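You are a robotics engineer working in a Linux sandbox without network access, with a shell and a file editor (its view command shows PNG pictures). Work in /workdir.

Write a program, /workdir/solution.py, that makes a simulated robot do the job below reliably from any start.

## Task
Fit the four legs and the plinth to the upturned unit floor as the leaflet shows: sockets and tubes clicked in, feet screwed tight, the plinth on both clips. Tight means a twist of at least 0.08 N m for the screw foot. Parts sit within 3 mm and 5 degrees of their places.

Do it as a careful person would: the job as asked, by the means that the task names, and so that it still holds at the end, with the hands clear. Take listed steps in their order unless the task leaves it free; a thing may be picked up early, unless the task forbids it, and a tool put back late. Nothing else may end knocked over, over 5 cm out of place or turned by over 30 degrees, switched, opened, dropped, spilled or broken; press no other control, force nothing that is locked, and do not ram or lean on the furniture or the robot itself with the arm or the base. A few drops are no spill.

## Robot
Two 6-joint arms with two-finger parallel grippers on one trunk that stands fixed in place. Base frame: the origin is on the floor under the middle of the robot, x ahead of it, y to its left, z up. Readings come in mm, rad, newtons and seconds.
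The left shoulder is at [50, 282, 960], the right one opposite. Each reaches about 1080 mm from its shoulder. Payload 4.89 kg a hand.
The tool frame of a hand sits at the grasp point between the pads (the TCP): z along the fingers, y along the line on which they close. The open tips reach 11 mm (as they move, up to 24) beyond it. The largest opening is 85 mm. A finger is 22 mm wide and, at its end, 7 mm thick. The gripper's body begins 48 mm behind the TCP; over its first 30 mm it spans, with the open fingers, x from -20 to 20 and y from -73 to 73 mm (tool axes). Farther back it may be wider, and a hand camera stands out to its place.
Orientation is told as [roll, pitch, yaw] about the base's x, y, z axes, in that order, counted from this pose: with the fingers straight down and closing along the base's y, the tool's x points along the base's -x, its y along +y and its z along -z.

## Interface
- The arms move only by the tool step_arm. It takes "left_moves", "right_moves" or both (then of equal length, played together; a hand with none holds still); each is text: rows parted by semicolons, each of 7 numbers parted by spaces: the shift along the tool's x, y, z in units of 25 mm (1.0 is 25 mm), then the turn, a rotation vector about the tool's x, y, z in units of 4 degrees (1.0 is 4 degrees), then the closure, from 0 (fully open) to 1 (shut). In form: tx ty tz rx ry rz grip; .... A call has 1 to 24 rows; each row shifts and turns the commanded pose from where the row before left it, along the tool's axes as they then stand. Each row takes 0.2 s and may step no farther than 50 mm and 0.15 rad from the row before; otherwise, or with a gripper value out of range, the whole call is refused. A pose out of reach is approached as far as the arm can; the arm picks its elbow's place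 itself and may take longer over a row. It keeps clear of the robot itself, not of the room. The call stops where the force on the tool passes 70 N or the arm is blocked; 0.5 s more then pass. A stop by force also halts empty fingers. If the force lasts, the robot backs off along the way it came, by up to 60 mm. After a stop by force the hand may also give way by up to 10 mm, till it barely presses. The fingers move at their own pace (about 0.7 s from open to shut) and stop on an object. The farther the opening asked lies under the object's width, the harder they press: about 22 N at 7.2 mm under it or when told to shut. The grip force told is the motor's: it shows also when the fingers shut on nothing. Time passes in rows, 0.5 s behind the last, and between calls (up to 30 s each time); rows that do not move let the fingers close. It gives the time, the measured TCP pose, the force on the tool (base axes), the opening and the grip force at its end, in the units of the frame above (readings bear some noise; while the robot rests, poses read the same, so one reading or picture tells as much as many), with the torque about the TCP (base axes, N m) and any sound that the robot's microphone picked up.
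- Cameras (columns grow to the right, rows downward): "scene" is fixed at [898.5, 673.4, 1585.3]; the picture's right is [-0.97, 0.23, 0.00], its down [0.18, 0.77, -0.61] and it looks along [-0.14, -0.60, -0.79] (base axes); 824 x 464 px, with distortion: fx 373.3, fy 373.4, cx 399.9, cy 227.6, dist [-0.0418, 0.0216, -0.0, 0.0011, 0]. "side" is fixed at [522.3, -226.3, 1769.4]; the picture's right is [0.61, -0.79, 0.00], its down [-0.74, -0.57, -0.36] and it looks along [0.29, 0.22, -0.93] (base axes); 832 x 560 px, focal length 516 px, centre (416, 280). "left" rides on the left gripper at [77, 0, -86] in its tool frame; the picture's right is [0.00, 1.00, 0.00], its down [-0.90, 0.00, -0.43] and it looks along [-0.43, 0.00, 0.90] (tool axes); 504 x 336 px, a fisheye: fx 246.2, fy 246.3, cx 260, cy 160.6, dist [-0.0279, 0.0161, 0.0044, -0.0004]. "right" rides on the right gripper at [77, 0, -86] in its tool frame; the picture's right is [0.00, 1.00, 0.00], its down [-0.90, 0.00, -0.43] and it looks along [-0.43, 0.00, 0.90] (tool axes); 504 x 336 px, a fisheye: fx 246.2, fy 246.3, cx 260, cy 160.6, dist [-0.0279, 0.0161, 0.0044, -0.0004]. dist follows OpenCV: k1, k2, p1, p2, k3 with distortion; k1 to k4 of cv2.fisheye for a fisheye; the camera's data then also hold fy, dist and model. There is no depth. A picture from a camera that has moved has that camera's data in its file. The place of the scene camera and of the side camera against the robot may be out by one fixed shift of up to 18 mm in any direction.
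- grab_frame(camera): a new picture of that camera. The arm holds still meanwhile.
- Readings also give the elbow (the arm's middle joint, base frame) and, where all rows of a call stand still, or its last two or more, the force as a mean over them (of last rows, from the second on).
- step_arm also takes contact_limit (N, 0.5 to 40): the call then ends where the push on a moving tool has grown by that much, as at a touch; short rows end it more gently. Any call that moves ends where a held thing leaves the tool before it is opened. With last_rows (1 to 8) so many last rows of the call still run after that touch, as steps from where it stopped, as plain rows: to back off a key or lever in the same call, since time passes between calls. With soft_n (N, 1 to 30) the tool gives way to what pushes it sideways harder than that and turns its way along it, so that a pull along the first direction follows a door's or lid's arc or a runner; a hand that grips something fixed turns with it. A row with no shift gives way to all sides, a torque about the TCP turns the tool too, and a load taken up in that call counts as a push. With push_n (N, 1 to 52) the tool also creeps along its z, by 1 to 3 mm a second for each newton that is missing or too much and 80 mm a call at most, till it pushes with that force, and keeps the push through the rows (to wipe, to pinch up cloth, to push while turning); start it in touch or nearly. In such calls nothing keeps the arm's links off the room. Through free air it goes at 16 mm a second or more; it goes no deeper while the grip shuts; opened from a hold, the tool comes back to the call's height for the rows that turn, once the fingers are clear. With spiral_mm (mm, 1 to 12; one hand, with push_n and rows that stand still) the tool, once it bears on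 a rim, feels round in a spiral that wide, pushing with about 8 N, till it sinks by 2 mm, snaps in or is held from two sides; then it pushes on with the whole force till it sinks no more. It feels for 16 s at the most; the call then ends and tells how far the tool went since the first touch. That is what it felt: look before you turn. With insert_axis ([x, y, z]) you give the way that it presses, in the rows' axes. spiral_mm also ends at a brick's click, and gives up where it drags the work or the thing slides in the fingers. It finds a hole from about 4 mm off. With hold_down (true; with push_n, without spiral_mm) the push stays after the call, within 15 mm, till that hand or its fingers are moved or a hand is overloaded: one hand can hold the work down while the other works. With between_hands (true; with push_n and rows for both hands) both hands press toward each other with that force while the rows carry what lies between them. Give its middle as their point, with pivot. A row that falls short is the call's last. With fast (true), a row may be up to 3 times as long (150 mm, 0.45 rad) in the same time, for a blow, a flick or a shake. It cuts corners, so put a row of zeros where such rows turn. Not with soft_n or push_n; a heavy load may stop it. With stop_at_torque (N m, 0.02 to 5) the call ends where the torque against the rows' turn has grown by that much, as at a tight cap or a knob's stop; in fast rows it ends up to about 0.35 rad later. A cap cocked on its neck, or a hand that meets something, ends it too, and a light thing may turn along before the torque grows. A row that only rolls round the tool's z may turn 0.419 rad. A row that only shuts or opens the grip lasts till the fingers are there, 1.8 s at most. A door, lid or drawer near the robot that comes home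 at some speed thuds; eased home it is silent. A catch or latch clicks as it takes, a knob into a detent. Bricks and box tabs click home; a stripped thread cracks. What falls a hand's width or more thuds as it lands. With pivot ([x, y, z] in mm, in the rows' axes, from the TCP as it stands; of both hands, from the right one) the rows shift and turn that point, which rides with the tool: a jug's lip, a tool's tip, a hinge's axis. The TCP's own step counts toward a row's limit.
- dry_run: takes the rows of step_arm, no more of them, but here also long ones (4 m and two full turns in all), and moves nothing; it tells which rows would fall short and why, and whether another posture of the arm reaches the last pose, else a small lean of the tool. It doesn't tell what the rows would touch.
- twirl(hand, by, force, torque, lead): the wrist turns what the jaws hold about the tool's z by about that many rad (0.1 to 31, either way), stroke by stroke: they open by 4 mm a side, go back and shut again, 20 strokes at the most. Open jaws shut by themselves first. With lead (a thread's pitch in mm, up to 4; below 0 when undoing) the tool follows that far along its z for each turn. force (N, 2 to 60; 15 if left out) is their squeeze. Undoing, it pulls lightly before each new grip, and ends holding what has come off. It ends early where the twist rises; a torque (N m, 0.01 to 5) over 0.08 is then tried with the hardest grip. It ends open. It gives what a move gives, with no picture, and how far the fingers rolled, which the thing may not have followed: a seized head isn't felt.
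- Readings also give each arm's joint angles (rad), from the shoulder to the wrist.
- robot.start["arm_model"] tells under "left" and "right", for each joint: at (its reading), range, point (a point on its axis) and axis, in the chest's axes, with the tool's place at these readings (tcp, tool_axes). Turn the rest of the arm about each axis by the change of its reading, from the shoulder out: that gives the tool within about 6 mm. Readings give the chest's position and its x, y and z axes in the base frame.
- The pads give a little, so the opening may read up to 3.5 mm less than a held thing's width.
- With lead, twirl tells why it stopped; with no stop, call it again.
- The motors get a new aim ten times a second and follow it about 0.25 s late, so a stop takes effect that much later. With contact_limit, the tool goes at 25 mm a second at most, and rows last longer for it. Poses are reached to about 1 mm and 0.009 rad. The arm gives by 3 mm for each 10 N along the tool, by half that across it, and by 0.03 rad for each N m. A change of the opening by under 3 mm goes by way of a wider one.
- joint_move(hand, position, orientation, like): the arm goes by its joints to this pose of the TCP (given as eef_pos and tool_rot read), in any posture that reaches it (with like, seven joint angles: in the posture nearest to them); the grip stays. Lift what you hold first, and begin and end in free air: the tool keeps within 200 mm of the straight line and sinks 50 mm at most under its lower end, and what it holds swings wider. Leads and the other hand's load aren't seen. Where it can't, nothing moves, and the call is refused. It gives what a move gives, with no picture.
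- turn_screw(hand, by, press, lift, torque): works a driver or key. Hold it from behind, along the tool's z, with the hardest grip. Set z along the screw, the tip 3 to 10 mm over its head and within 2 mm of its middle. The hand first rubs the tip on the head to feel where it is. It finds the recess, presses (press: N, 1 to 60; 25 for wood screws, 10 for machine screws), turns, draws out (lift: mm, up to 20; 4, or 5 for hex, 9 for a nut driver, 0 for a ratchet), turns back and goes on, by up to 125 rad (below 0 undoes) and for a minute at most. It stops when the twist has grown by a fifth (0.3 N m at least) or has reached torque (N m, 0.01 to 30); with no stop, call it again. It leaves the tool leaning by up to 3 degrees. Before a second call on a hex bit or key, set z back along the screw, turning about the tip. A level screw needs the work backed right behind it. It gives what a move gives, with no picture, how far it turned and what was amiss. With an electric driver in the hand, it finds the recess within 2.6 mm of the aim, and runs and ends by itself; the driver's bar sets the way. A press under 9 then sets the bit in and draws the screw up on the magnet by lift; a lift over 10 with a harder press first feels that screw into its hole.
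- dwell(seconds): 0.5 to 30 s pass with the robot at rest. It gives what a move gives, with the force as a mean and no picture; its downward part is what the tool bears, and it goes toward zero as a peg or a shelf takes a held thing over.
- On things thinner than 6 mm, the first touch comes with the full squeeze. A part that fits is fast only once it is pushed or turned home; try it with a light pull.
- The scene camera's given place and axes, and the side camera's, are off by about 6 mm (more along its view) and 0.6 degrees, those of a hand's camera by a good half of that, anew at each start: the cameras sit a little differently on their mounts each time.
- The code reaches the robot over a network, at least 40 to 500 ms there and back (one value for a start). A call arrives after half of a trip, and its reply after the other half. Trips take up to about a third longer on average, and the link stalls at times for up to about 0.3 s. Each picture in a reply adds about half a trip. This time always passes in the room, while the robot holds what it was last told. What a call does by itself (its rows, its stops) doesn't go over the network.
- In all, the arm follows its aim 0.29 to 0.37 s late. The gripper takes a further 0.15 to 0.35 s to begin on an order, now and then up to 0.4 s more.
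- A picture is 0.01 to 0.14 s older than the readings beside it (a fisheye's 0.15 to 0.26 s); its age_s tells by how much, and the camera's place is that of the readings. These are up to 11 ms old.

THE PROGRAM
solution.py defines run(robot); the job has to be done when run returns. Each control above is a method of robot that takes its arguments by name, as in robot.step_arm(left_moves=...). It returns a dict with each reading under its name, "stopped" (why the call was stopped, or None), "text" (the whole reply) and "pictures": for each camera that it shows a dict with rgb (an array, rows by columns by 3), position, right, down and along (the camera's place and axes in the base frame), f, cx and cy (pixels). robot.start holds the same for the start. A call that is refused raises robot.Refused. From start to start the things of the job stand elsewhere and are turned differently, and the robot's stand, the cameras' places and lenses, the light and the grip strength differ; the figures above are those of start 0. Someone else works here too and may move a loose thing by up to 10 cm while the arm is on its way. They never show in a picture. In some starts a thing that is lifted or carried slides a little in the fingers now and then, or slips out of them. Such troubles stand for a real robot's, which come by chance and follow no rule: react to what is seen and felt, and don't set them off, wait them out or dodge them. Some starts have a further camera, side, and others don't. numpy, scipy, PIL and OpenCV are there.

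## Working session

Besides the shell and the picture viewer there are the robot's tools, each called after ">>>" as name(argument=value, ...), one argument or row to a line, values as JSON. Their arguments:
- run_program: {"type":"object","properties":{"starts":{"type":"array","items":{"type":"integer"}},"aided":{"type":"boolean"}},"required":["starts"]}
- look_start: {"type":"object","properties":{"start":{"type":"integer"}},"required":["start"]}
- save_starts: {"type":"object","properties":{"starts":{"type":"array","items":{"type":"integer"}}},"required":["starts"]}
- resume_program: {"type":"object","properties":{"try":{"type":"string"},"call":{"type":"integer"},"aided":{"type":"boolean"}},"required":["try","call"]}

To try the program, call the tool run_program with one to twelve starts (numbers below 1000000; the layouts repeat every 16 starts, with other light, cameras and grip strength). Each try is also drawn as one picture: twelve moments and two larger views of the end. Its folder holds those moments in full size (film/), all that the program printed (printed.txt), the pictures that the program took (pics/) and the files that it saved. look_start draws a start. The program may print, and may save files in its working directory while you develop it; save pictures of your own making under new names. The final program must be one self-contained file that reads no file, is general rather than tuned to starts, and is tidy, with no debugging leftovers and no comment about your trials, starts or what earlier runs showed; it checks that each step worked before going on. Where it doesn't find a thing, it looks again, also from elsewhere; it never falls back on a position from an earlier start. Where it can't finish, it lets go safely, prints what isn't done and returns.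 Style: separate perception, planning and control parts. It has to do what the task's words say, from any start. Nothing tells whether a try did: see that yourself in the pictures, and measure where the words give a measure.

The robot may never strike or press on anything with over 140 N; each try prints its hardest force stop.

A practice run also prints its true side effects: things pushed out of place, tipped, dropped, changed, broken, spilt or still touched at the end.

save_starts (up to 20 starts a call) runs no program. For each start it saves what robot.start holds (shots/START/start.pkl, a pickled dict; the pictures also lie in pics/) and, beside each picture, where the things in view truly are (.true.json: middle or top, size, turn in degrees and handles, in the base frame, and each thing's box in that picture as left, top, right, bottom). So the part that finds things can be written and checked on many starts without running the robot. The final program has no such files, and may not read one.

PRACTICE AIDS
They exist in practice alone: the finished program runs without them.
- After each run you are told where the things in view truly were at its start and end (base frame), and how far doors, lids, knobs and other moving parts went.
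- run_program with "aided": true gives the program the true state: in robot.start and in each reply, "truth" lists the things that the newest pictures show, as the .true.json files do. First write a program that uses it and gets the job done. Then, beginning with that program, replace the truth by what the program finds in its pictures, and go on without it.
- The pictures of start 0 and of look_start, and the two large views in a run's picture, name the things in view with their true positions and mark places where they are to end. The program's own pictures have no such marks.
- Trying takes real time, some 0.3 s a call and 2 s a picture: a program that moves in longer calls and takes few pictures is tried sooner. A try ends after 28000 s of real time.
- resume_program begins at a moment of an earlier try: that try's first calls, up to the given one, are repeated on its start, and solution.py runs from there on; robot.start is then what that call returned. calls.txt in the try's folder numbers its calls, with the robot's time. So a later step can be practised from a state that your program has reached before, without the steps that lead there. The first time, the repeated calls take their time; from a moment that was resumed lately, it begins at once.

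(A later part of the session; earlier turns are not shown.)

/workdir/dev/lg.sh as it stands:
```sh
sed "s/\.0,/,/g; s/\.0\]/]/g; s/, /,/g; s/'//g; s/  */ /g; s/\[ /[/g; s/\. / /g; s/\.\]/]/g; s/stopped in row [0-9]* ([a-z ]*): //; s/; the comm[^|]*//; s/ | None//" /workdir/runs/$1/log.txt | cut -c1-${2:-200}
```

>>> run_program(
  starts=[1115,1132,1149,1167,1177,1198,1210,1220,1232,1250,1272,1289],
)

```text
start 1115: the program ran to its end; ended at 1373 s after 771 calls; force stops 0; side effects: none; picture: runs/038_start1115/film.png
truly, at the start (base frame, mm): unit floor panel middle [779.0, -14.0, 731.0], turned -90.0 degrees; plinth clip middle [877.0, -225.0, 735.0], turned 89.0 degrees; plinth clip middle [798.0, -337.0, 735.0], turned 179.0 degrees; sage plinth middle [810.0, -401.0, 796.0], turned -180.0 degrees; leg socket middle [789.0, 197.0, 741.0], turned 103.0 degrees; leg socket middle [693.0, 199.0, 741.0], turned 168.0 degrees; leg socket middle [909.0, 441.0, 741.0], turned -131.0 degrees; leg socket middle [855.0, 326.0, 741.0], turned -89.0 degrees; leg tube middle [980.0, 43.0, 784.0], turned -5.0 degrees; leg tube middle [883.0, 188.0, 782.0], turned -179.0 degrees; leg tube middle [992.0, 147.0, 782.0], turned 49.0 degrees; leg tube middle [949.0, 217.0, 782.0], turned -89.0 degrees; screw foot middle [690.0, -209.0, 741.0], turned -90.0 degrees; screw foot middle [668.0, -310.0, 741.0], turned 37.0 degrees; screw foot middle [938.0, -341.0, 741.0], turned -83.0 degrees; screw foot middle [801.0, -259.0, 741.0], turned -175.0 degrees
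truly, at the end (base frame, mm): unit floor panel middle [779.0, -13.0, 731.0], turned -90.0 degrees; plinth clip middle [858.0, -107.0, 785.0], turned -90.0 degrees; plinth clip middle [856.0, 83.0, 785.0], turned -90.0 degrees; sage plinth middle [893.0, -12.0, 810.0], turned -90.0 degrees; leg socket middle [706.0, 82.0, 749.0], turned 105.0 degrees; leg socket middle [851.0, -107.0, 749.0], turned 118.0 degrees; leg socket middle [850.0, 83.0, 749.0], turned -147.0 degrees; leg socket middle [707.0, -108.0, 749.0], turned -145.0 degrees; leg tube middle [706.0, 82.0, 808.0], turned -24.0 degrees; leg tube middle [851.0, -107.0, 808.0], turned 38.0 degrees; leg tube middle [707.0, -108.0, 808.0], turned -14.0 degrees; leg tube middle [850.0, 83.0, 808.0], turned -93.0 degrees; screw foot middle [850.0, 82.0, 869.0], turned -60.0 degrees; screw foot middle [851.0, -107.0, 869.0], turned -70.0 degrees; screw foot middle [706.0, 82.0, 869.0], turned -62.0 degrees; screw foot middle [707.0, -108.0, 869.0], turned 160.0 degrees
Done: the four legs and the plinth are fitted.

start 1132: the program ran to its end; ended at 1415 s after 734 calls; force stops 0; side effects: none; picture: runs/038_start1132/film.png
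truly, at the start (base frame, mm): unit floor panel middle [810.0, 0.0, 731.0], turned -90.0 degrees; plinth clip middle [880.0, -206.0, 735.0], turned -84.0 degrees; plinth clip middle [614.0, -134.0, 735.0], turned 13.0 degrees; sage plinth middle [810.0, -401.0, 796.0], turned -180.0 degrees; leg socket middle [884.0, 343.0, 741.0], turned -122.0 degrees; leg socket middle [818.0, 440.0, 741.0], turned 144.0 degrees; leg socket middle [897.0, 251.0, 741.0], turned 104.0 degrees; leg socket middle [785.0, 255.0, 747.0], turned -90.0 degrees; leg tube middle [1000.0, 167.0, 782.0], turned -34.0 degrees; leg tube middle [671.0, 421.0, 782.0], turned 127.0 degrees; leg tube middle [995.0, 41.0, 782.0], turned 39.0 degrees; leg tube middle [918.0, 427.0, 782.0], turned -19.0 degrees; screw foot middle [727.0, -235.0, 741.0], turned 118.0 degrees; screw foot middle [627.0, -263.0, 741.0], turned 82.0 degrees; screw foot middle [753.0, -340.0, 741.0], turned 172.0 degrees; screw foot middle [884.0, -297.0, 741.0], turned -19.0 degrees
truly, at the end (base frame, mm): unit floor panel middle [798.0, -6.0, 731.0], turned -94.0 degrees; plinth clip middle [869.0, -106.0, 785.0], turned -94.0 degrees; plinth clip middle [883.0, 83.0, 785.0], turned -94.0 degrees; sage plinth middle [910.0, -14.0, 810.0], turned -94.0 degrees; leg socket middle [863.0, -106.0, 749.0], turned 82.0 degrees; leg socket middle [733.0, 94.0, 749.0], turned 74.0 degrees; leg socket middle [719.0, -95.0, 749.0], turned 35.0 degrees; leg socket middle [877.0, 84.0, 749.0], turned 115.0 degrees; leg tube middle [733.0, 94.0, 808.0], turned -84.0 degrees; leg tube middle [877.0, 84.0, 808.0], turned -39.0 degrees; leg tube middle [719.0, -95.0, 808.0], turned -10.0 degrees; leg tube middle [863.0, -106.0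, 808.0], turned 168.0 degrees; screw foot middle [863.0, -106.0, 869.0], turned -3.0 degrees; screw foot middle [877.0, 84.0, 869.0], turned -34.0 degrees; screw foot middle [719.0, -95.0, 869.0], turned -178.0 degrees; screw foot middle [733.0, 94.0, 869.0], turned -31.0 degrees
Done: the four legs and the plinth are fitted.

start 1149: the program ran to its end; ended at 1744 s after 867 calls; force stops 0; side effects: none; picture: runs/038_start1149/film.png
truly, at the start (base frame, mm): unit floor panel middle [760.0, 100.0, 731.0], turned -90.0 degrees; plinth clip middle [887.0, -146.0, 735.0], turned 45.0 degrees; plinth clip middle [849.0, -238.0, 735.0], turned -160.0 degrees; sage plinth middle [760.0, -301.0, 796.0], turned -180.0 degrees; leg socket middle [618.0, 518.0, 741.0], turned -52.0 degrees; leg socket middle [645.0, 355.0, 747.0], turned -90.0 degrees; leg socket middle [975.0, 357.0, 741.0], turned 145.0 degrees; leg socket middle [725.0, 518.0, 741.0], turned -75.0 degrees; leg tube middle [585.0, 179.0, 783.0], turned 103.0 degrees; leg tube middle [830.0, 346.0, 782.0], turned 175.0 degrees; leg tube middle [793.0, 442.0, 782.0], turned 162.0 degrees; leg tube middle [893.0, 458.0, 782.0], turned -170.0 degrees; screw foot middle [636.0, -118.0, 741.0], turned -34.0 degrees; screw foot middle [666.0, -220.0, 741.0], turned -73.0 degrees; screw foot middle [788.0, -110.0, 741.0], turned -99.0 degrees; screw foot middle [750.0, -214.0, 741.0], turned -86.0 degrees
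truly, at the end (base frame, mm): unit floor panel middle [756.0, 87.0, 731.0], turned -92.0 degrees; plinth clip middle [825.0, 178.0, 786.0], turned 104.0 degrees; plinth clip middle [821.0, -3.0, 818.0], turned 35.0 degrees; sage plinth middle [760.0, -301.0, 796.0], turned -180.0 degrees; leg socket middle [832.0, 180.0, 750.0], turned -76.0 degrees; leg socket middle [825.0, -10.0, 749.0], turned -119.0 degrees; leg socket middle [681.0, -6.0, 749.0], turned 106.0 degrees; leg socket middle [688.0, 184.0, 749.0], turned -105.0 degrees; leg tube middle [832.0, 180.0, 808.0], turned 111.0 degrees; leg tube middle [688.0, 184.0, 808.0], turned 166.0 degrees; leg tube middle [825.0, -10.0, 808.0], turned 134.0 degrees; leg tube middle [681.0, -6.0, 808.0], turned 158.0 degrees; screw foot middle [636.0, -118.0, 741.0], turned -34.0 degrees; screw foot middle [666.0, -220.0, 741.0], turned -73.0 degrees; screw foot middle [788.0, -110.0, 741.0], turned -99.0 degrees; screw foot middle [750.0, -214.0, 741.0], turned -86.0 degrees
Setback: the clip is not to be seen on its leg
Not done: fit the clip of leg 2; fit the foot of leg 1; tighten the foot of leg 1; fit the foot of leg 2; tighten the foot of leg 2; fit the foot of leg 3; tighten the foot of leg 3; fit the foot of leg 4; tighten the foot of leg 4; turn the clip of leg 1 outward; turn the clip of leg 2 outward; hang the plinth on its clips; check the finished work

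start 1167: the program ran to its end; ended at 1470 s after 729 calls; force stops 0; side effects: none; picture: runs/038_start1167/film.png
truly, at the start (base frame, mm): unit floor panel middle [760.0, 0.0, 731.0], turned -90.0 degrees; plinth clip middle [826.0, -225.0, 735.0], turned 37.0 degrees; plinth clip middle [581.0, -339.0, 735.0], turned -6.0 degrees; sage plinth middle [760.0, -401.0, 796.0], turned -180.0 degrees; leg socket middle [583.0, 290.0, 741.0], turned 75.0 degrees; leg socket middle [647.0, 439.0, 741.0], turned -38.0 degrees; leg socket middle [796.0, 292.0, 741.0], turned -73.0 degrees; leg socket middle [995.0, 249.0, 741.0], turned -83.0 degrees; leg tube middle [973.0, 119.0, 782.0], turned -55.0 degrees; leg tube middle [909.0, 196.0, 782.0], turned 112.0 degrees; leg tube middle [971.0, 54.0, 782.0], turned 15.0 degrees; leg tube middle [901.0, 396.0, 782.0], turned -63.0 degrees; screw foot middle [616.0, -209.0, 741.0], turned 172.0 degrees; screw foot middle [657.0, -306.0, 741.0], turned -88.0 degrees; screw foot middle [723.0, -212.0, 741.0], turned 155.0 degrees; screw foot middle [804.0, -329.0, 741.0], turned -119.0 degrees
truly, at the end (base frame, mm): unit floor panel middle [760.0, 0.0, 731.0], turned -90.0 degrees; plinth clip middle [839.0, 95.0, 785.0], turned -90.0 degrees; plinth clip middle [838.0, -95.0, 785.0], turned -90.0 degrees; sage plinth middle [873.0, 1.0, 810.0], turned -90.0 degrees; leg socket middle [688.0, 95.0, 749.0], turned 19.0 degrees; leg socket middle [832.0, 95.0, 749.0], turned 108.0 degrees; leg socket middle [832.0, -95.0, 749.0], turned 142.0 degrees; leg socket middle [688.0, -95.0, 749.0], turned -149.0 degrees; leg tube middle [688.0, 95.0, 808.0], turned -79.0 degrees; leg tube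 middle [832.0, -95.0, 808.0], turned -26.0 degrees; leg tube middle [688.0, -95.0, 808.0], turned -19.0 degrees; leg tube middle [832.0, 95.0, 808.0], turned 93.0 degrees; screw foot middle [832.0, 95.0, 869.0], turned 12.0 degrees; screw foot middle [832.0, -95.0, 869.0], turned 165.0 degrees; screw foot middle [688.0, 95.0, 869.0], turned 137.0 degrees; screw foot middle [688.0, -95.0, 869.0], turned -136.0 degrees
Done: the four legs and the plinth are fitted.

start 1177: the program ran to its end; ended at 1596 s after 753 calls; force stops 0; side effects: none; picture: runs/038_start1177/film.png
truly, at the start (base frame, mm): unit floor panel middle [645.0, -73.0, 731.0], turned -5.0 degrees; plinth clip middle [855.0, 23.0, 735.0], turned 3.0 degrees; plinth clip middle [992.0, -92.0, 735.0], turned -79.0 degrees; sage plinth middle [1051.0, -90.0, 796.0], turned -90.0 degrees; leg socket middle [310.0, -15.0, 741.0], turned 177.0 degrees; leg socket middle [404.0, -263.0, 741.0], turned 11.0 degrees; leg socket middle [334.0, 90.0, 741.0], turned 177.0 degrees; leg socket middle [429.0, 85.0, 741.0], turned 0.0 degrees; leg tube middle [420.0, -36.0, 782.0], turned -10.0 degrees; leg tube middle [269.0, 173.0, 782.0], turned 19.0 degrees; leg tube middle [218.0, -232.0, 782.0], turned 15.0 degrees; leg tube middle [410.0, 155.0, 782.0], turned 25.0 degrees; screw foot middle [870.0, -227.0, 741.0], turned 121.0 degrees; screw foot middle [970.0, -205.0, 741.0], turned -52.0 degrees; screw foot middle [854.0, -141.0, 741.0], turned -5.0 degrees; screw foot middle [867.0, -60.0, 741.0], turned -14.0 degrees
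truly, at the end (base frame, mm): unit floor panel middle [645.0, -73.0, 731.0], turned -5.0 degrees; plinth clip middle [746.0, -3.0, 785.0], turned -5.0 degrees; plinth clip middle [556.0, 13.0, 785.0], turned -5.0 degrees; sage plinth middle [654.0, 39.0, 810.0], turned -5.0 degrees; leg socket middle [733.0, -153.0, 749.0], turned 102.0 degrees; leg socket middle [544.0, -137.0, 749.0], turned -52.0 degrees; leg socket middle [745.0, -9.0, 749.0], turned -127.0 degrees; leg socket middle [556.0, 6.0, 749.0], turned 87.0 degrees; leg tube middle [734.0, -153.0, 808.0], turned -73.0 degrees; leg tube middle [745.0, -9.0, 808.0], turned 71.0 degrees; leg tube middle [545.0, -137.0, 808.0], turned -134.0 degrees; leg tube middle [556.0, 6.0, 808.0], turned 101.0 degrees; screw foot middle [745.0, -9.0, 869.0], turned -172.0 degrees; screw foot middle [545.0, -137.0, 869.0], turned 169.0 degrees; screw foot middle [556.0, 6.0, 869.0], turned 110.0 degrees; screw foot middle [734.0, -153.0, 869.0], turned -58.0 degrees
Setback: things round the foot are no longer as they were
Done: the four legs and the plinth are fitted.

start 1198: the program ran to its end; ended at 1907 s after 873 calls; force stops 0; side effects: none; picture: runs/038_start1198/film.png
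truly, at the start (base frame, mm): unit floor panel middle [725.0, 17.0, 731.0], turned -178.0 degrees; plinth clip middle [804.0, -202.0, 735.0], turned 8.0 degrees; plinth clip middle [827.0, -313.0, 735.0], turned 171.0 degrees; sage plinth middle [760.0, -401.0, 796.0], turned -180.0 degrees; leg socket middle [645.0, 345.0, 747.0], turned -90.0 degrees; leg socket middle [572.0, 225.0, 741.0], turned 112.0 degrees; leg socket middle [721.0, 411.0, 741.0], turned -171.0 degrees; leg socket middle [1084.0, 181.0, 741.0], turned 27.0 degrees; leg tube middle [809.0, 303.0, 782.0], turned 106.0 degrees; leg tube middle [974.0, 73.0, 782.0], turned 5.0 degrees; leg tube middle [966.0, 154.0, 782.0], turned -18.0 degrees; leg tube middle [816.0, 395.0, 782.0], turned -178.0 degrees; screw foot middle [605.0, -204.0, 741.0], turned 23.0 degrees; screw foot middle [629.0, -330.0, 741.0], turned 60.0 degrees; screw foot middle [725.0, -215.0, 741.0], turned -82.0 degrees; screw foot middle [731.0, -330.0, 741.0], turned -61.0 degrees
truly, at the end (base frame, mm): unit floor panel middle [725.0, 18.0, 731.0], turned -178.0 degrees; plinth clip middle [804.0, -202.0, 735.0], turned 8.0 degrees; plinth clip middle [827.0, -313.0, 735.0], turned 171.0 degrees; sage plinth middle [760.0, -401.0, 796.0], turned -180.0 degrees; leg socket middle [823.0, -50.0, 749.0], turned -119.0 degrees; leg socket middle [633.0, -58.0, 749.0], turned 96.0 degrees; leg socket middle [817.0, 94.0, 749.0], turned 164.0 degrees; leg socket middle [627.0, 86.0, 749.0], turned 41.0 degrees; leg tube middle [824.0, -49.0, 808.0], turned 86.0 degrees; leg tube middle [634.0, -58.0, 808.0], turned 2.0 degrees; leg tube middle [1035.0, 221.0, 739.0], turned -3.0 degrees; leg tube middle [817.0,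 94.0, 808.0], turned 101.0 degrees; screw foot middle [605.0, -204.0, 741.0], turned 23.0 degrees; screw foot middle [629.0, -330.0, 741.0], turned 60.0 degrees; screw foot middle [725.0, -215.0, 741.0], turned -82.0 degrees; screw foot middle [731.0, -330.0, 741.0], turned -61.0 degrees
Setback: the place for the tube is not free
Setback: the place for the tube is not free
Setback: the part slipped out of the fingers
Setback: things round the socket are no longer as they were
Setback: a tube is out of reach
Setback: a tube is out of reach
Setback: a tube is out of reach
Setback: a tube is out of reach
Setback: a tube is out of reach
Setback: a tube is out of reach
Setback: a tube is out of reach
Setback: a tube is out of reach
Setback: a tube is out of reach
Setback: a tube is out of reach
Setback: a tube is out of reach
Setback: a tube is out of reach
Setback: a tube is out of reach
Setback: a tube is out of reach
Not done: fit the tube of leg 4; fit the clip of leg 1; fit the clip of leg 2; fit the foot of leg 1; tighten the foot of leg 1; fit the foot of leg 3; tighten the foot of leg 3; fit the foot of leg 2; tighten the foot of leg 2; fit the foot of leg 4; tighten the foot of leg 4; turn the clip of leg 1 outward; turn the clip of leg 2 outward; hang the plinth on its clips; check the finished work

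start 1210: the program ran to its end; ended at 1429 s after 798 calls; force stops 0; side effects: none; picture: runs/038_start1210/film.png
truly, at the start (base frame, mm): unit floor panel middle [810.0, 50.0, 731.0], turned -90.0 degrees; plinth clip middle [635.0, -185.0, 735.0], turned 55.0 degrees; plinth clip middle [877.0, -256.0, 735.0], turned -60.0 degrees; sage plinth middle [810.0, -351.0, 796.0], turned -180.0 degrees; leg socket middle [641.0, 391.0, 741.0], turned 83.0 degrees; leg socket middle [640.0, 278.0, 741.0], turned -37.0 degrees; leg socket middle [810.0, 247.0, 741.0], turned -31.0 degrees; leg socket middle [998.0, 240.0, 741.0], turned -74.0 degrees; leg tube middle [751.0, 486.0, 782.0], turned 10.0 degrees; leg tube middle [892.0, 286.0, 782.0], turned -62.0 degrees; leg tube middle [1038.0, 158.0, 782.0], turned -7.0 degrees; leg tube middle [962.0, 452.0, 782.0], turned 48.0 degrees; screw foot middle [629.0, -62.0, 741.0], turned 93.0 degrees; screw foot middle [712.0, -279.0, 741.0], turned -121.0 degrees; screw foot middle [738.0, -169.0, 741.0], turned 133.0 degrees; screw foot middle [898.0, -165.0, 741.0], turned -92.0 degrees
truly, at the end (base frame, mm): unit floor panel middle [807.0, 34.0, 731.0], turned -96.0 degrees; plinth clip middle [894.0, 122.0, 785.0], turned -96.0 degrees; plinth clip middle [876.0, -68.0, 785.0], turned -96.0 degrees; sage plinth middle [919.0, 23.0, 810.0], turned -96.0 degrees; leg socket middle [888.0, 122.0, 749.0], turned 11.0 degrees; leg socket middle [869.0, -67.0, 749.0], turned -61.0 degrees; leg socket middle [726.0, -53.0, 749.0], turned -91.0 degrees; leg socket middle [744.0, 136.0, 749.0], turned 135.0 degrees; leg tube middle [888.0, 122.0, 808.0], turned -145.0 degrees;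 leg tube middle [869.0, -67.0, 808.0], turned 139.0 degrees; leg tube middle [726.0, -53.0, 808.0], turned -62.0 degrees; leg tube middle [744.0, 136.0, 808.0], turned -103.0 degrees; screw foot middle [888.0, 122.0, 869.0], turned -14.0 degrees; screw foot middle [744.0, 136.0, 869.0], turned -173.0 degrees; screw foot middle [869.0, -67.0, 869.0], turned 1.0 degrees; screw foot middle [726.0, -53.0, 869.0], turned -121.0 degrees
Done: the four legs and the plinth are fitted.

start 1220: the program ran to its end; ended at 1654 s after 845 calls; force stops 0; side effects: none; picture: runs/038_start1220/film.png
truly, at the start (base frame, mm): unit floor panel middle [817.0, 153.0, 731.0], turned -89.0 degrees; plinth clip middle [885.0, -57.0, 735.0], turned -98.0 degrees; plinth clip middle [837.0, -164.0, 735.0], turned 133.0 degrees; sage plinth middle [810.0, -251.0, 796.0], turned -180.0 degrees; leg socket middle [841.0, 503.0, 741.0], turned -92.0 degrees; leg socket middle [632.0, 352.0, 741.0], turned -100.0 degrees; leg socket middle [894.0, 369.0, 741.0], turned -103.0 degrees; leg socket middle [1028.0, 393.0, 741.0], turned 86.0 degrees; leg tube middle [1005.0, 199.0, 782.0], turned 11.0 degrees; leg tube middle [1029.0, 497.0, 782.0], turned 37.0 degrees; leg tube middle [756.0, 584.0, 782.0], turned 113.0 degrees; leg tube middle [830.0, 576.0, 782.0], turned 166.0 degrees; screw foot middle [616.0, 177.0, 741.0], turned -140.0 degrees; screw foot middle [637.0, -163.0, 741.0], turned -166.0 degrees; screw foot middle [761.0, -56.0, 741.0], turned -163.0 degrees; screw foot middle [633.0, -52.0, 741.0], turned -180.0 degrees
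truly, at the end (base frame, mm): unit floor panel middle [796.0, 166.0, 731.0], turned -108.0 degrees; plinth clip middle [842.0, 52.0, 785.0], turned -108.0 degrees; plinth clip middle [900.0, 233.0, 785.0], turned -108.0 degrees; sage plinth middle [904.0, 133.0, 810.0], turned -108.0 degrees; leg socket middle [756.0, 279.0, 749.0], turned 154.0 degrees; leg socket middle [894.0, 235.0, 749.0], turned -17.0 degrees; leg socket middle [836.0, 54.0, 749.0], turned 84.0 degrees; leg socket middle [699.0, 98.0, 749.0], turned 16.0 degrees; leg tube middle [756.0, 279.0, 808.0], turned -37.0 degrees; leg tube middle [699.0, 98.0, 808.0], turned -32.0 degrees; leg tube middle [836.0, 54.0, 808.0], turned -63.0 degrees; leg tube middle [894.0, 235.0, 808.0], turned -111.0 degrees; screw foot middle [836.0, 54.0, 869.0], turned 83.0 degrees; screw foot middle [699.0, 98.0, 869.0], turned 173.0 degrees; screw foot middle [756.0, 279.0, 869.0], turned -175.0 degrees; screw foot middle [893.0, 235.0, 869.0], turned -46.0 degrees
Setback: things round the clip are no longer as they were
Done: the four legs and the plinth are fitted.

start 1232: the program ran to its end; ended at 1671 s after 763 calls; force stops 0; side effects: none; picture: runs/038_start1232/film.png
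truly, at the start (base frame, mm): unit floor panel middle [835.0, 85.0, 731.0], turned -97.0 degrees; plinth clip middle [927.0, -158.0, 735.0], turned -134.0 degrees; plinth clip middle [919.0, -269.0, 735.0], turned 164.0 degrees; sage plinth middle [810.0, -351.0, 796.0], turned -180.0 degrees; leg socket middle [745.0, 458.0, 741.0], turned 5.0 degrees; leg socket middle [893.0, 445.0, 741.0], turned -141.0 degrees; leg socket middle [634.0, 196.0, 741.0], turned 84.0 degrees; leg socket middle [785.0, 305.0, 747.0], turned -90.0 degrees; leg tube middle [916.0, 292.0, 782.0], turned 166.0 degrees; leg tube middle [914.0, 364.0, 782.0], turned 7.0 degrees; leg tube middle [618.0, 313.0, 782.0], turned 9.0 degrees; leg tube middle [979.0, 444.0, 782.0], turned -141.0 degrees; screw foot middle [665.0, -151.0, 741.0], turned 100.0 degrees; screw foot middle [679.0, -273.0, 741.0], turned -56.0 degrees; screw foot middle [753.0, -150.0, 741.0], turned -27.0 degrees; screw foot middle [799.0, -270.0, 741.0], turned 62.0 degrees
truly, at the end (base frame, mm): unit floor panel middle [815.0, 72.0, 731.0], turned -106.0 degrees; plinth clip middle [916.0, 143.0, 785.0], turned -106.0 degrees; plinth clip middle [865.0, -40.0, 785.0], turned -105.0 degrees; sage plinth middle [924.0, 43.0, 810.0], turned -105.0 degrees; leg socket middle [720.0, 0.0, 749.0], turned -96.0 degrees; leg socket middle [771.0, 183.0, 749.0], turned 154.0 degrees; leg socket middle [909.0, 145.0, 749.0], turned 73.0 degrees; leg socket middle [858.0, -38.0, 749.0], turned -7.0 degrees; leg tube middle [720.0, 0.0, 808.0], turned 105.0 degrees; leg tube middle [771.0, 183.0, 808.0], turned -48.0 degrees; leg tube middle [909.0, 145.0, 808.0], turned -3.0 degrees; leg tube middle [858.0, -38.0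, 808.0], turned -65.0 degrees; screw foot middle [909.0, 145.0, 869.0], turned 110.0 degrees; screw foot middle [858.0, -38.0, 869.0], turned 117.0 degrees; screw foot middle [771.0, 183.0, 869.0], turned -44.0 degrees; screw foot middle [720.0, 0.0, 869.0], turned 43.0 degrees
Done: the four legs and the plinth are fitted.

start 1250: the program ran to its end; ended at 1678 s after 854 calls; force stops 0; side effects: none; picture: runs/038_start1250/film.png
truly, at the start (base frame, mm): unit floor panel middle [823.0, 24.0, 731.0], turned -90.0 degrees; plinth clip middle [859.0, -189.0, 735.0], turned 107.0 degrees; plinth clip middle [958.0, -287.0, 735.0], turned 92.0 degrees; sage plinth middle [810.0, -351.0, 796.0], turned -180.0 degrees; leg socket middle [692.0, 463.0, 741.0], turned 105.0 degrees; leg socket middle [634.0, 323.0, 741.0], turned 45.0 degrees; leg socket middle [784.0, 453.0, 742.0], turned 1.0 degrees; leg socket middle [840.0, 249.0, 741.0], turned 93.0 degrees; leg tube middle [1101.0, 232.0, 782.0], turned -128.0 degrees; leg tube middle [629.0, 182.0, 782.0], turned -91.0 degrees; leg tube middle [971.0, 370.0, 782.0], turned 150.0 degrees; leg tube middle [1084.0, 420.0, 782.0], turned 137.0 degrees; screw foot middle [630.0, 32.0, 741.0], turned 4.0 degrees; screw foot middle [692.0, -275.0, 741.0], turned -53.0 degrees; screw foot middle [718.0, -184.0, 741.0], turned 69.0 degrees; screw foot middle [792.0, -290.0, 741.0], turned -86.0 degrees
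truly, at the end (base frame, mm): unit floor panel middle [798.0, 20.0, 731.0], turned -98.0 degrees; plinth clip middle [850.0, -80.0, 785.0], turned 71.0 degrees; plinth clip middle [877.0, 99.0, 821.0], turned 149.0 degrees; sage plinth middle [810.0, -351.0, 796.0], turned -180.0 degrees; leg socket middle [857.0, -83.0, 749.0], turned -1.0 degrees; leg socket middle [740.0, 124.0, 749.0], turned 16.0 degrees; leg socket middle [882.0, 105.0, 749.0], turned -42.0 degrees; leg socket middle [714.0, -64.0, 749.0], turned 63.0 degrees; leg tube middle [740.0, 124.0, 808.0], turned -130.0 degrees; leg tube middle [856.0, -83.0, 808.0], turned -112.0 degrees; leg tube middle [882.0, 105.0, 808.0], turned 134.0 degrees; leg tube middle [714.0, -64.0, 808.0], turned 107.0 degrees; screw foot middle [630.0, 32.0, 741.0], turned 4.0 degrees; screw foot middle [692.0, -275.0, 741.0], turned -53.0 degrees; screw foot middle [718.0, -184.0, 741.0], turned 69.0 degrees; screw foot middle [792.0, -290.0, 741.0], turned -86.0 degrees
Setback: the clip is not to be seen on its leg
Not done: fit the clip of leg 1; fit the foot of leg 2; tighten the foot of leg 2; fit the foot of leg 1; tighten the foot of leg 1; fit the foot of leg 4; tighten the foot of leg 4; fit the foot of leg 3; tighten the foot of leg 3; turn the clip of leg 1 outward; turn the clip of leg 2 outward; hang the plinth on its clips; check the finished work

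start 1272: the program ran to its end; ended at 1644 s after 786 calls; force stops 0; side effects: none; picture: runs/038_start1272/film.png
truly, at the start (base frame, mm): unit floor panel middle [818.0, -28.0, 731.0], turned -84.0 degrees; plinth clip middle [911.0, -281.0, 735.0], turned -129.0 degrees; plinth clip middle [927.0, -365.0, 735.0], turned -82.0 degrees; sage plinth middle [810.0, -451.0, 796.0], turned -180.0 degrees; leg socket middle [655.0, 363.0, 741.0], turned -78.0 degrees; leg socket middle [695.0, 205.0, 747.0], turned -90.0 degrees; leg socket middle [785.0, 390.0, 741.0], turned 117.0 degrees; leg socket middle [1031.0, 164.0, 741.0], turned -149.0 degrees; leg tube middle [613.0, -11.0, 782.0], turned -102.0 degrees; leg tube middle [868.0, 179.0, 782.0], turned 23.0 degrees; leg tube middle [887.0, 310.0, 782.0], turned 171.0 degrees; leg tube middle [1085.0, 256.0, 782.0], turned -70.0 degrees; screw foot middle [799.0, -263.0, 741.0], turned 92.0 degrees; screw foot middle [719.0, -317.0, 741.0], turned 12.0 degrees; screw foot middle [616.0, -253.0, 741.0], turned -118.0 degrees; screw foot middle [820.0, -343.0, 741.0], turned -99.0 degrees
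truly, at the end (base frame, mm): unit floor panel middle [795.0, -34.0, 731.0], turned -90.0 degrees; plinth clip middle [874.0, -129.0, 785.0], turned -90.0 degrees; plinth clip middle [873.0, 62.0, 785.0], turned -90.0 degrees; sage plinth middle [907.0, -33.0, 810.0], turned -90.0 degrees; leg socket middle [867.0, 62.0, 749.0], turned -148.0 degrees; leg socket middle [867.0, -128.0, 749.0], turned -43.0 degrees; leg socket middle [723.0, -129.0, 749.0], turned 36.0 degrees; leg socket middle [723.0, 61.0, 749.0], turned 167.0 degrees; leg tube middle [867.0, -128.0, 808.0], turned -42.0 degrees; leg tube middle [723.0, -129.0, 808.0], turned -43.0 degrees; leg tube middle [867.0, 62.0, 808.0], turned 114.0 degrees; leg tube middle [723.0, 61.0, 808.0], turned -123.0 degrees; screw foot middle [723.0, -129.0, 869.0], turned 61.0 degrees; screw foot middle [867.0, 62.0, 869.0], turned -7.0 degrees; screw foot middle [867.0, -128.0, 869.0], turned -35.0 degrees; screw foot middle [723.0, 61.0, 869.0], turned -108.0 degrees
Done: the four legs and the plinth are fitted.

start 1289: the program ran to its end; ended at 1573 s after 769 calls; force stops 0; side effects: none; picture: runs/038_start1289/film.png
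truly, at the start (base frame, mm): unit floor panel middle [645.0, -73.0, 731.0], turned -5.0 degrees; plinth clip middle [855.0, 23.0, 735.0], turned 3.0 degrees; plinth clip middle [992.0, -92.0, 735.0], turned -79.0 degrees; sage plinth middle [1051.0, -90.0, 796.0], turned -90.0 degrees; leg socket middle [310.0, -15.0, 741.0], turned 177.0 degrees; leg socket middle [404.0, -263.0, 741.0], turned 11.0 degrees; leg socket middle [334.0, 90.0, 741.0], turned 177.0 degrees; leg socket middle [429.0, 85.0, 741.0], turned 0.0 degrees; leg tube middle [420.0, -36.0, 782.0], turned -10.0 degrees; leg tube middle [269.0, 173.0, 782.0], turned 19.0 degrees; leg tube middle [218.0, -232.0, 782.0], turned 15.0 degrees; leg tube middle [410.0, 155.0, 782.0], turned 25.0 degrees; screw foot middle [870.0, -227.0, 741.0], turned 121.0 degrees; screw foot middle [970.0, -205.0, 741.0], turned -52.0 degrees; screw foot middle [854.0, -141.0, 741.0], turned -5.0 degrees; screw foot middle [867.0, -60.0, 741.0], turned -14.0 degrees
truly, at the end (base frame, mm): unit floor panel middle [644.0, -73.0, 731.0], turned -4.0 degrees; plinth clip middle [555.0, 13.0, 785.0], turned -4.0 degrees; plinth clip middle [745.0, -2.0, 785.0], turned -5.0 degrees; sage plinth middle [653.0, 40.0, 810.0], turned -5.0 degrees; leg socket middle [733.0, -152.0, 749.0], turned 111.0 degrees; leg socket middle [544.0, -137.0, 749.0], turned 60.0 degrees; leg socket middle [744.0, -8.0, 749.0], turned -62.0 degrees; leg socket middle [555.0, 7.0, 749.0], turned -128.0 degrees; leg tube middle [733.0, -152.0, 808.0], turned -68.0 degrees; leg tube middle [744.0, -8.0, 808.0], turned 132.0 degrees; leg tube middle [544.0, -137.0, 808.0], turned -25.0 degrees; leg tube middle [555.0, 7.0, 808.0],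 turned -109.0 degrees; screw foot middle [744.0, -8.0, 869.0], turned -113.0 degrees; screw foot middle [544.0, -137.0, 869.0], turned -80.0 degrees; screw foot middle [733.0, -152.0, 869.0], turned -40.0 degrees; screw foot middle [555.0, 6.0, 869.0], turned -132.0 degrees
Setback: things round the clip are no longer as they were
Done: the four legs and the plinth are fitted.
```

```bash
cd /workdir; ls dev dev/src; wc -l dev/src/*.py; bash dev/lg.sh 038_start1149 200 | tail -n 90
```

```text
dev:
base0.py
cam.py
ck.py
collect.py
e1.py
e2.py
e3.py
e4.py
e5.py
e5s.py
e6.py
e6lib.py
e7.py
held.py
hooks.py
lg.sh
lib.py
map.py
mk.sh
mock.py
mont.py
pr.sh
pxstat.py
q1.py
q2.py
q3.py
q4.py
q5.py
s7.pkl
shadow.py
src
sub.py
t0.py
t1.py
t2.py
t3.py
t4.py
world0.pkl
world1.pkl
world10.pkl
world13.pkl
world14.pkl
world2.pkl
world3.pkl
world4.pkl
world6.pkl
world7.pkl
world8.pkl
world9.pkl
x1.py
x2.py
x3.py
x4.py
x5.py

dev/src:
00_head.py
10_things.py
20_arm.py
30_see.py
40_plan.py
50_control.py
60_job.py
    97 dev/src/00_head.py
   217 dev/src/10_things.py
   110 dev/src/20_arm.py
   697 dev/src/30_see.py
   507 dev/src/40_plan.py
   135 dev/src/50_control.py
   643 dev/src/60_job.py
  2406 total
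[530 t1070] onleg tube 0 (np.float64(0.81),tube at [832 180 807] T0)
[530 t1070] onleg clip 0 (np.float64(0.7),clip at [824 178 784] T0)
[530 t1070] onleg tube 1 (np.float64(0.67),tube at [825 -10 806] T0)
[530 t1070] onleg clip 1 None
[530 t1070] onleg tube 2 (np.float64(0.86),tube at [687 184 807] T0)
[530 t1070] onleg tube 3 (np.float64(0.91),tube at [681 -6 806] T0)
[530 t1070] checked panel at [756 87 730] T0 s0 s1 s2 s3 t0 t1 t2 t3 c0
[553 t1102] search [0,0,1,0,0] []
[553 t1102] STEP fit the clip of leg 2
[568 t1147] panel True panel at [756 87 730] T0
[568 t1147] onleg tube 0 (np.float64(0.8),tube at [832 180 807] T0)
[568 t1147] onleg clip 0 (np.float64(0.74),clip at [824 178 784] T0)
[568 t1147] onleg tube 1 (np.float64(0.64),tube at [825 -10 806] T0)
[568 t1147] onleg clip 1 None
[568 t1147] onleg tube 2 (np.float64(0.86),tube at [687 185 806] T0)
[568 t1147] onleg tube 3 (np.float64(0.88),tube at [681 -5 807] T0)
[568 t1147] checked panel at [756 87 730] T0 s0 s1 s2 s3 t0 t1 t2 t3 c0
[591 t1180] search [0,0,1,0,0] []
[591 t1180] STEP fit the clip of leg 2
[607 t1227] panel True panel at [756 87 730] T0
[607 t1227] onleg tube 0 (np.float64(0.83),tube at [832 180 807] T0)
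[607 t1227] onleg clip 0 (np.float64(0.69),clip at [824 178 784] T0)
[607 t1227] onleg tube 1 (np.float64(0.69),tube at [825 -10 806] T0)
[607 t1227] onleg clip 1 None
[607 t1227] onleg tube 2 (np.float64(0.86),tube at [687 184 806] T0)
[607 t1227] onleg tube 3 (np.float64(0.91),tube at [681 -6 807] T0)
[607 t1227] checked panel at [756 87 730] T0 s0 s1 s2 s3 t0 t1 t2 t3 c0
[630 t1259] search [0,0,1,0,0] []
[630 t1259] STEP fit the clip of leg 2
[646 t1306] panel True panel at [756 87 730] T0
[646 t1306] onleg tube 0 (np.float64(0.83),tube at [832 180 807] T0)
[646 t1306] onleg clip 0 (np.float64(0.73),clip at [824 178 784] T0)
[646 t1306] onleg tube 1 (np.float64(0.69),tube at [825 -10 806] T0)
[646 t1306] onleg clip 1 None
[646 t1306] onleg tube 2 (np.float64(0.85),tube at [687 184 806] T0)
[646 t1306] onleg tube 3 (np.float64(0.88),tube at [681 -5 806] T0)
[646 t1306] checked panel at [756 87 730] T0 s0 s1 s2 s3 t0 t1 t2 t3 c0
[669 t1338] search [0,0,1,0,0] []
[669 t1338] STEP fit the clip of leg 2
[685 t1385] panel True panel at [756 87 730] T0
[685 t1385] onleg tube 0 (np.float64(0.83),tube at [832 181 807] T0)
[685 t1385] onleg clip 0 (np.float64(0.71),clip at [824 178 784] T0)
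[685 t1385] onleg tube 1 (np.float64(0.69),tube at [825 -10 806] T0)
[685 t1385] onleg clip 1 None
[685 t1385] onleg tube 2 (np.float64(0.86),tube at [687 184 806] T0)
[685 t1385] onleg tube 3 (np.float64(0.89),tube at [681 -5 807] T0)
[685 t1385] checked panel at [756 87 730] T0 s0 s1 s2 s3 t0 t1 t2 t3 c0
[708 t1418] search [0,0,1,0,0] []
[708 t1418] STEP fit the clip of leg 2
[724 t1465] panel True panel at [756 87 730] T0
[724 t1465] onleg tube 0 (np.float64(0.86),tube at [832 180 807] T0)
[724 t1465] onleg clip 0 (np.float64(0.73),clip at [824 178 784] T0)
[724 t1465] onleg tube 1 (np.float64(0.67),tube at [825 -10 806] T0)
[724 t1465] onleg clip 1 None
[724 t1465] onleg tube 2 (np.float64(0.84),tube at [687 184 807] T0)
[724 t1465] onleg tube 3 (np.float64(0.9),tube at [681 -5 807] T0)
[724 t1465] checked panel at [756 87 730] T0 s0 s1 s2 s3 t0 t1 t2 t3 c0
[747 t1497] search [0,0,1,0,0] []
[747 t1497] STEP fit the clip of leg 2
[763 t1546] panel True panel at [756 87 730] T0
[763 t1546] onleg tube 0 (np.float64(0.83),tube at [832 180 807] T0)
[763 t1546] onleg clip 0 (np.float64(0.73),clip at [824 178 784] T0)
[763 t1546] onleg tube 1 (np.float64(0.69),tube at [825 -10 806] T0)
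[763 t1546] onleg clip 1 None
[763 t1546] onleg tube 2 (np.float64(0.87),tube at [687 184 806] T0)
[763 t1546] onleg tube 3 (np.float64(0.91),tube at [681 -6 807] T0)
[763 t1546] checked panel at [756 87 730] T0 s0 s1 s2 s3 t0 t1 t2 t3 c0
[786 t1579] search [0,0,1,0,0] []
[786 t1579] STEP fit the clip of leg 2
[801 t1624] panel True panel at [756 87 730] T0
[801 t1624] onleg tube 0 (np.float64(0.83),tube at [832 180 807] T0)
[801 t1624] onleg clip 0 (np.float64(0.76),clip at [824 178 784] T0)
[801 t1624] onleg tube 1 (np.float64(0.65),tube at [825 -10 806] T0)
[801 t1624] onleg clip 1 None
[801 t1624] onleg tube 2 (np.float64(0.85),tube at [687 185 807] T0)
[801 t1624] onleg tube 3 (np.float64(0.89),tube at [681 -5 807] T0)
[801 t1624] checked panel at [756 87 730] T0 s0 s1 s2 s3 t0 t1 t2 t3 c0
[824 t1656] search [0,0,1,0,0] []
[824 t1656] STEP fit the clip of leg 2
[840 t1703] panel True panel at [756 87 730] T0
[840 t1703] onleg tube 0 (np.float64(0.83),tube at [832 180 807] T0)
[840 t1703] onleg clip 0 (np.float64(0.72),clip at [824 178 784] T0)
[840 t1703] onleg tube 1 (np.float64(0.65),tube at [825 -10 806] T0)
[840 t1703] onleg clip 1 None
[840 t1703] onleg tube 2 (np.float64(0.84),tube at [687 184 806] T0)
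[840 t1703] onleg tube 3 (np.float64(0.91),tube at [681 -6 807] T0)
[840 t1703] checked panel at [756 87 730] T0 s0 s1 s2 s3 t0 t1 t2 t3 c0
[863 t1736] search [0,0,1,0,0] []
[867 t1744] SAYS Not done: fit the clip of leg 2; fit the foot of leg 1; tighten the foot of leg 1; fit the foot of leg 2; tighten the foot of leg 2; fit the foot of leg 3; tighten the foot of leg 3; 
[867 t1744] END
```

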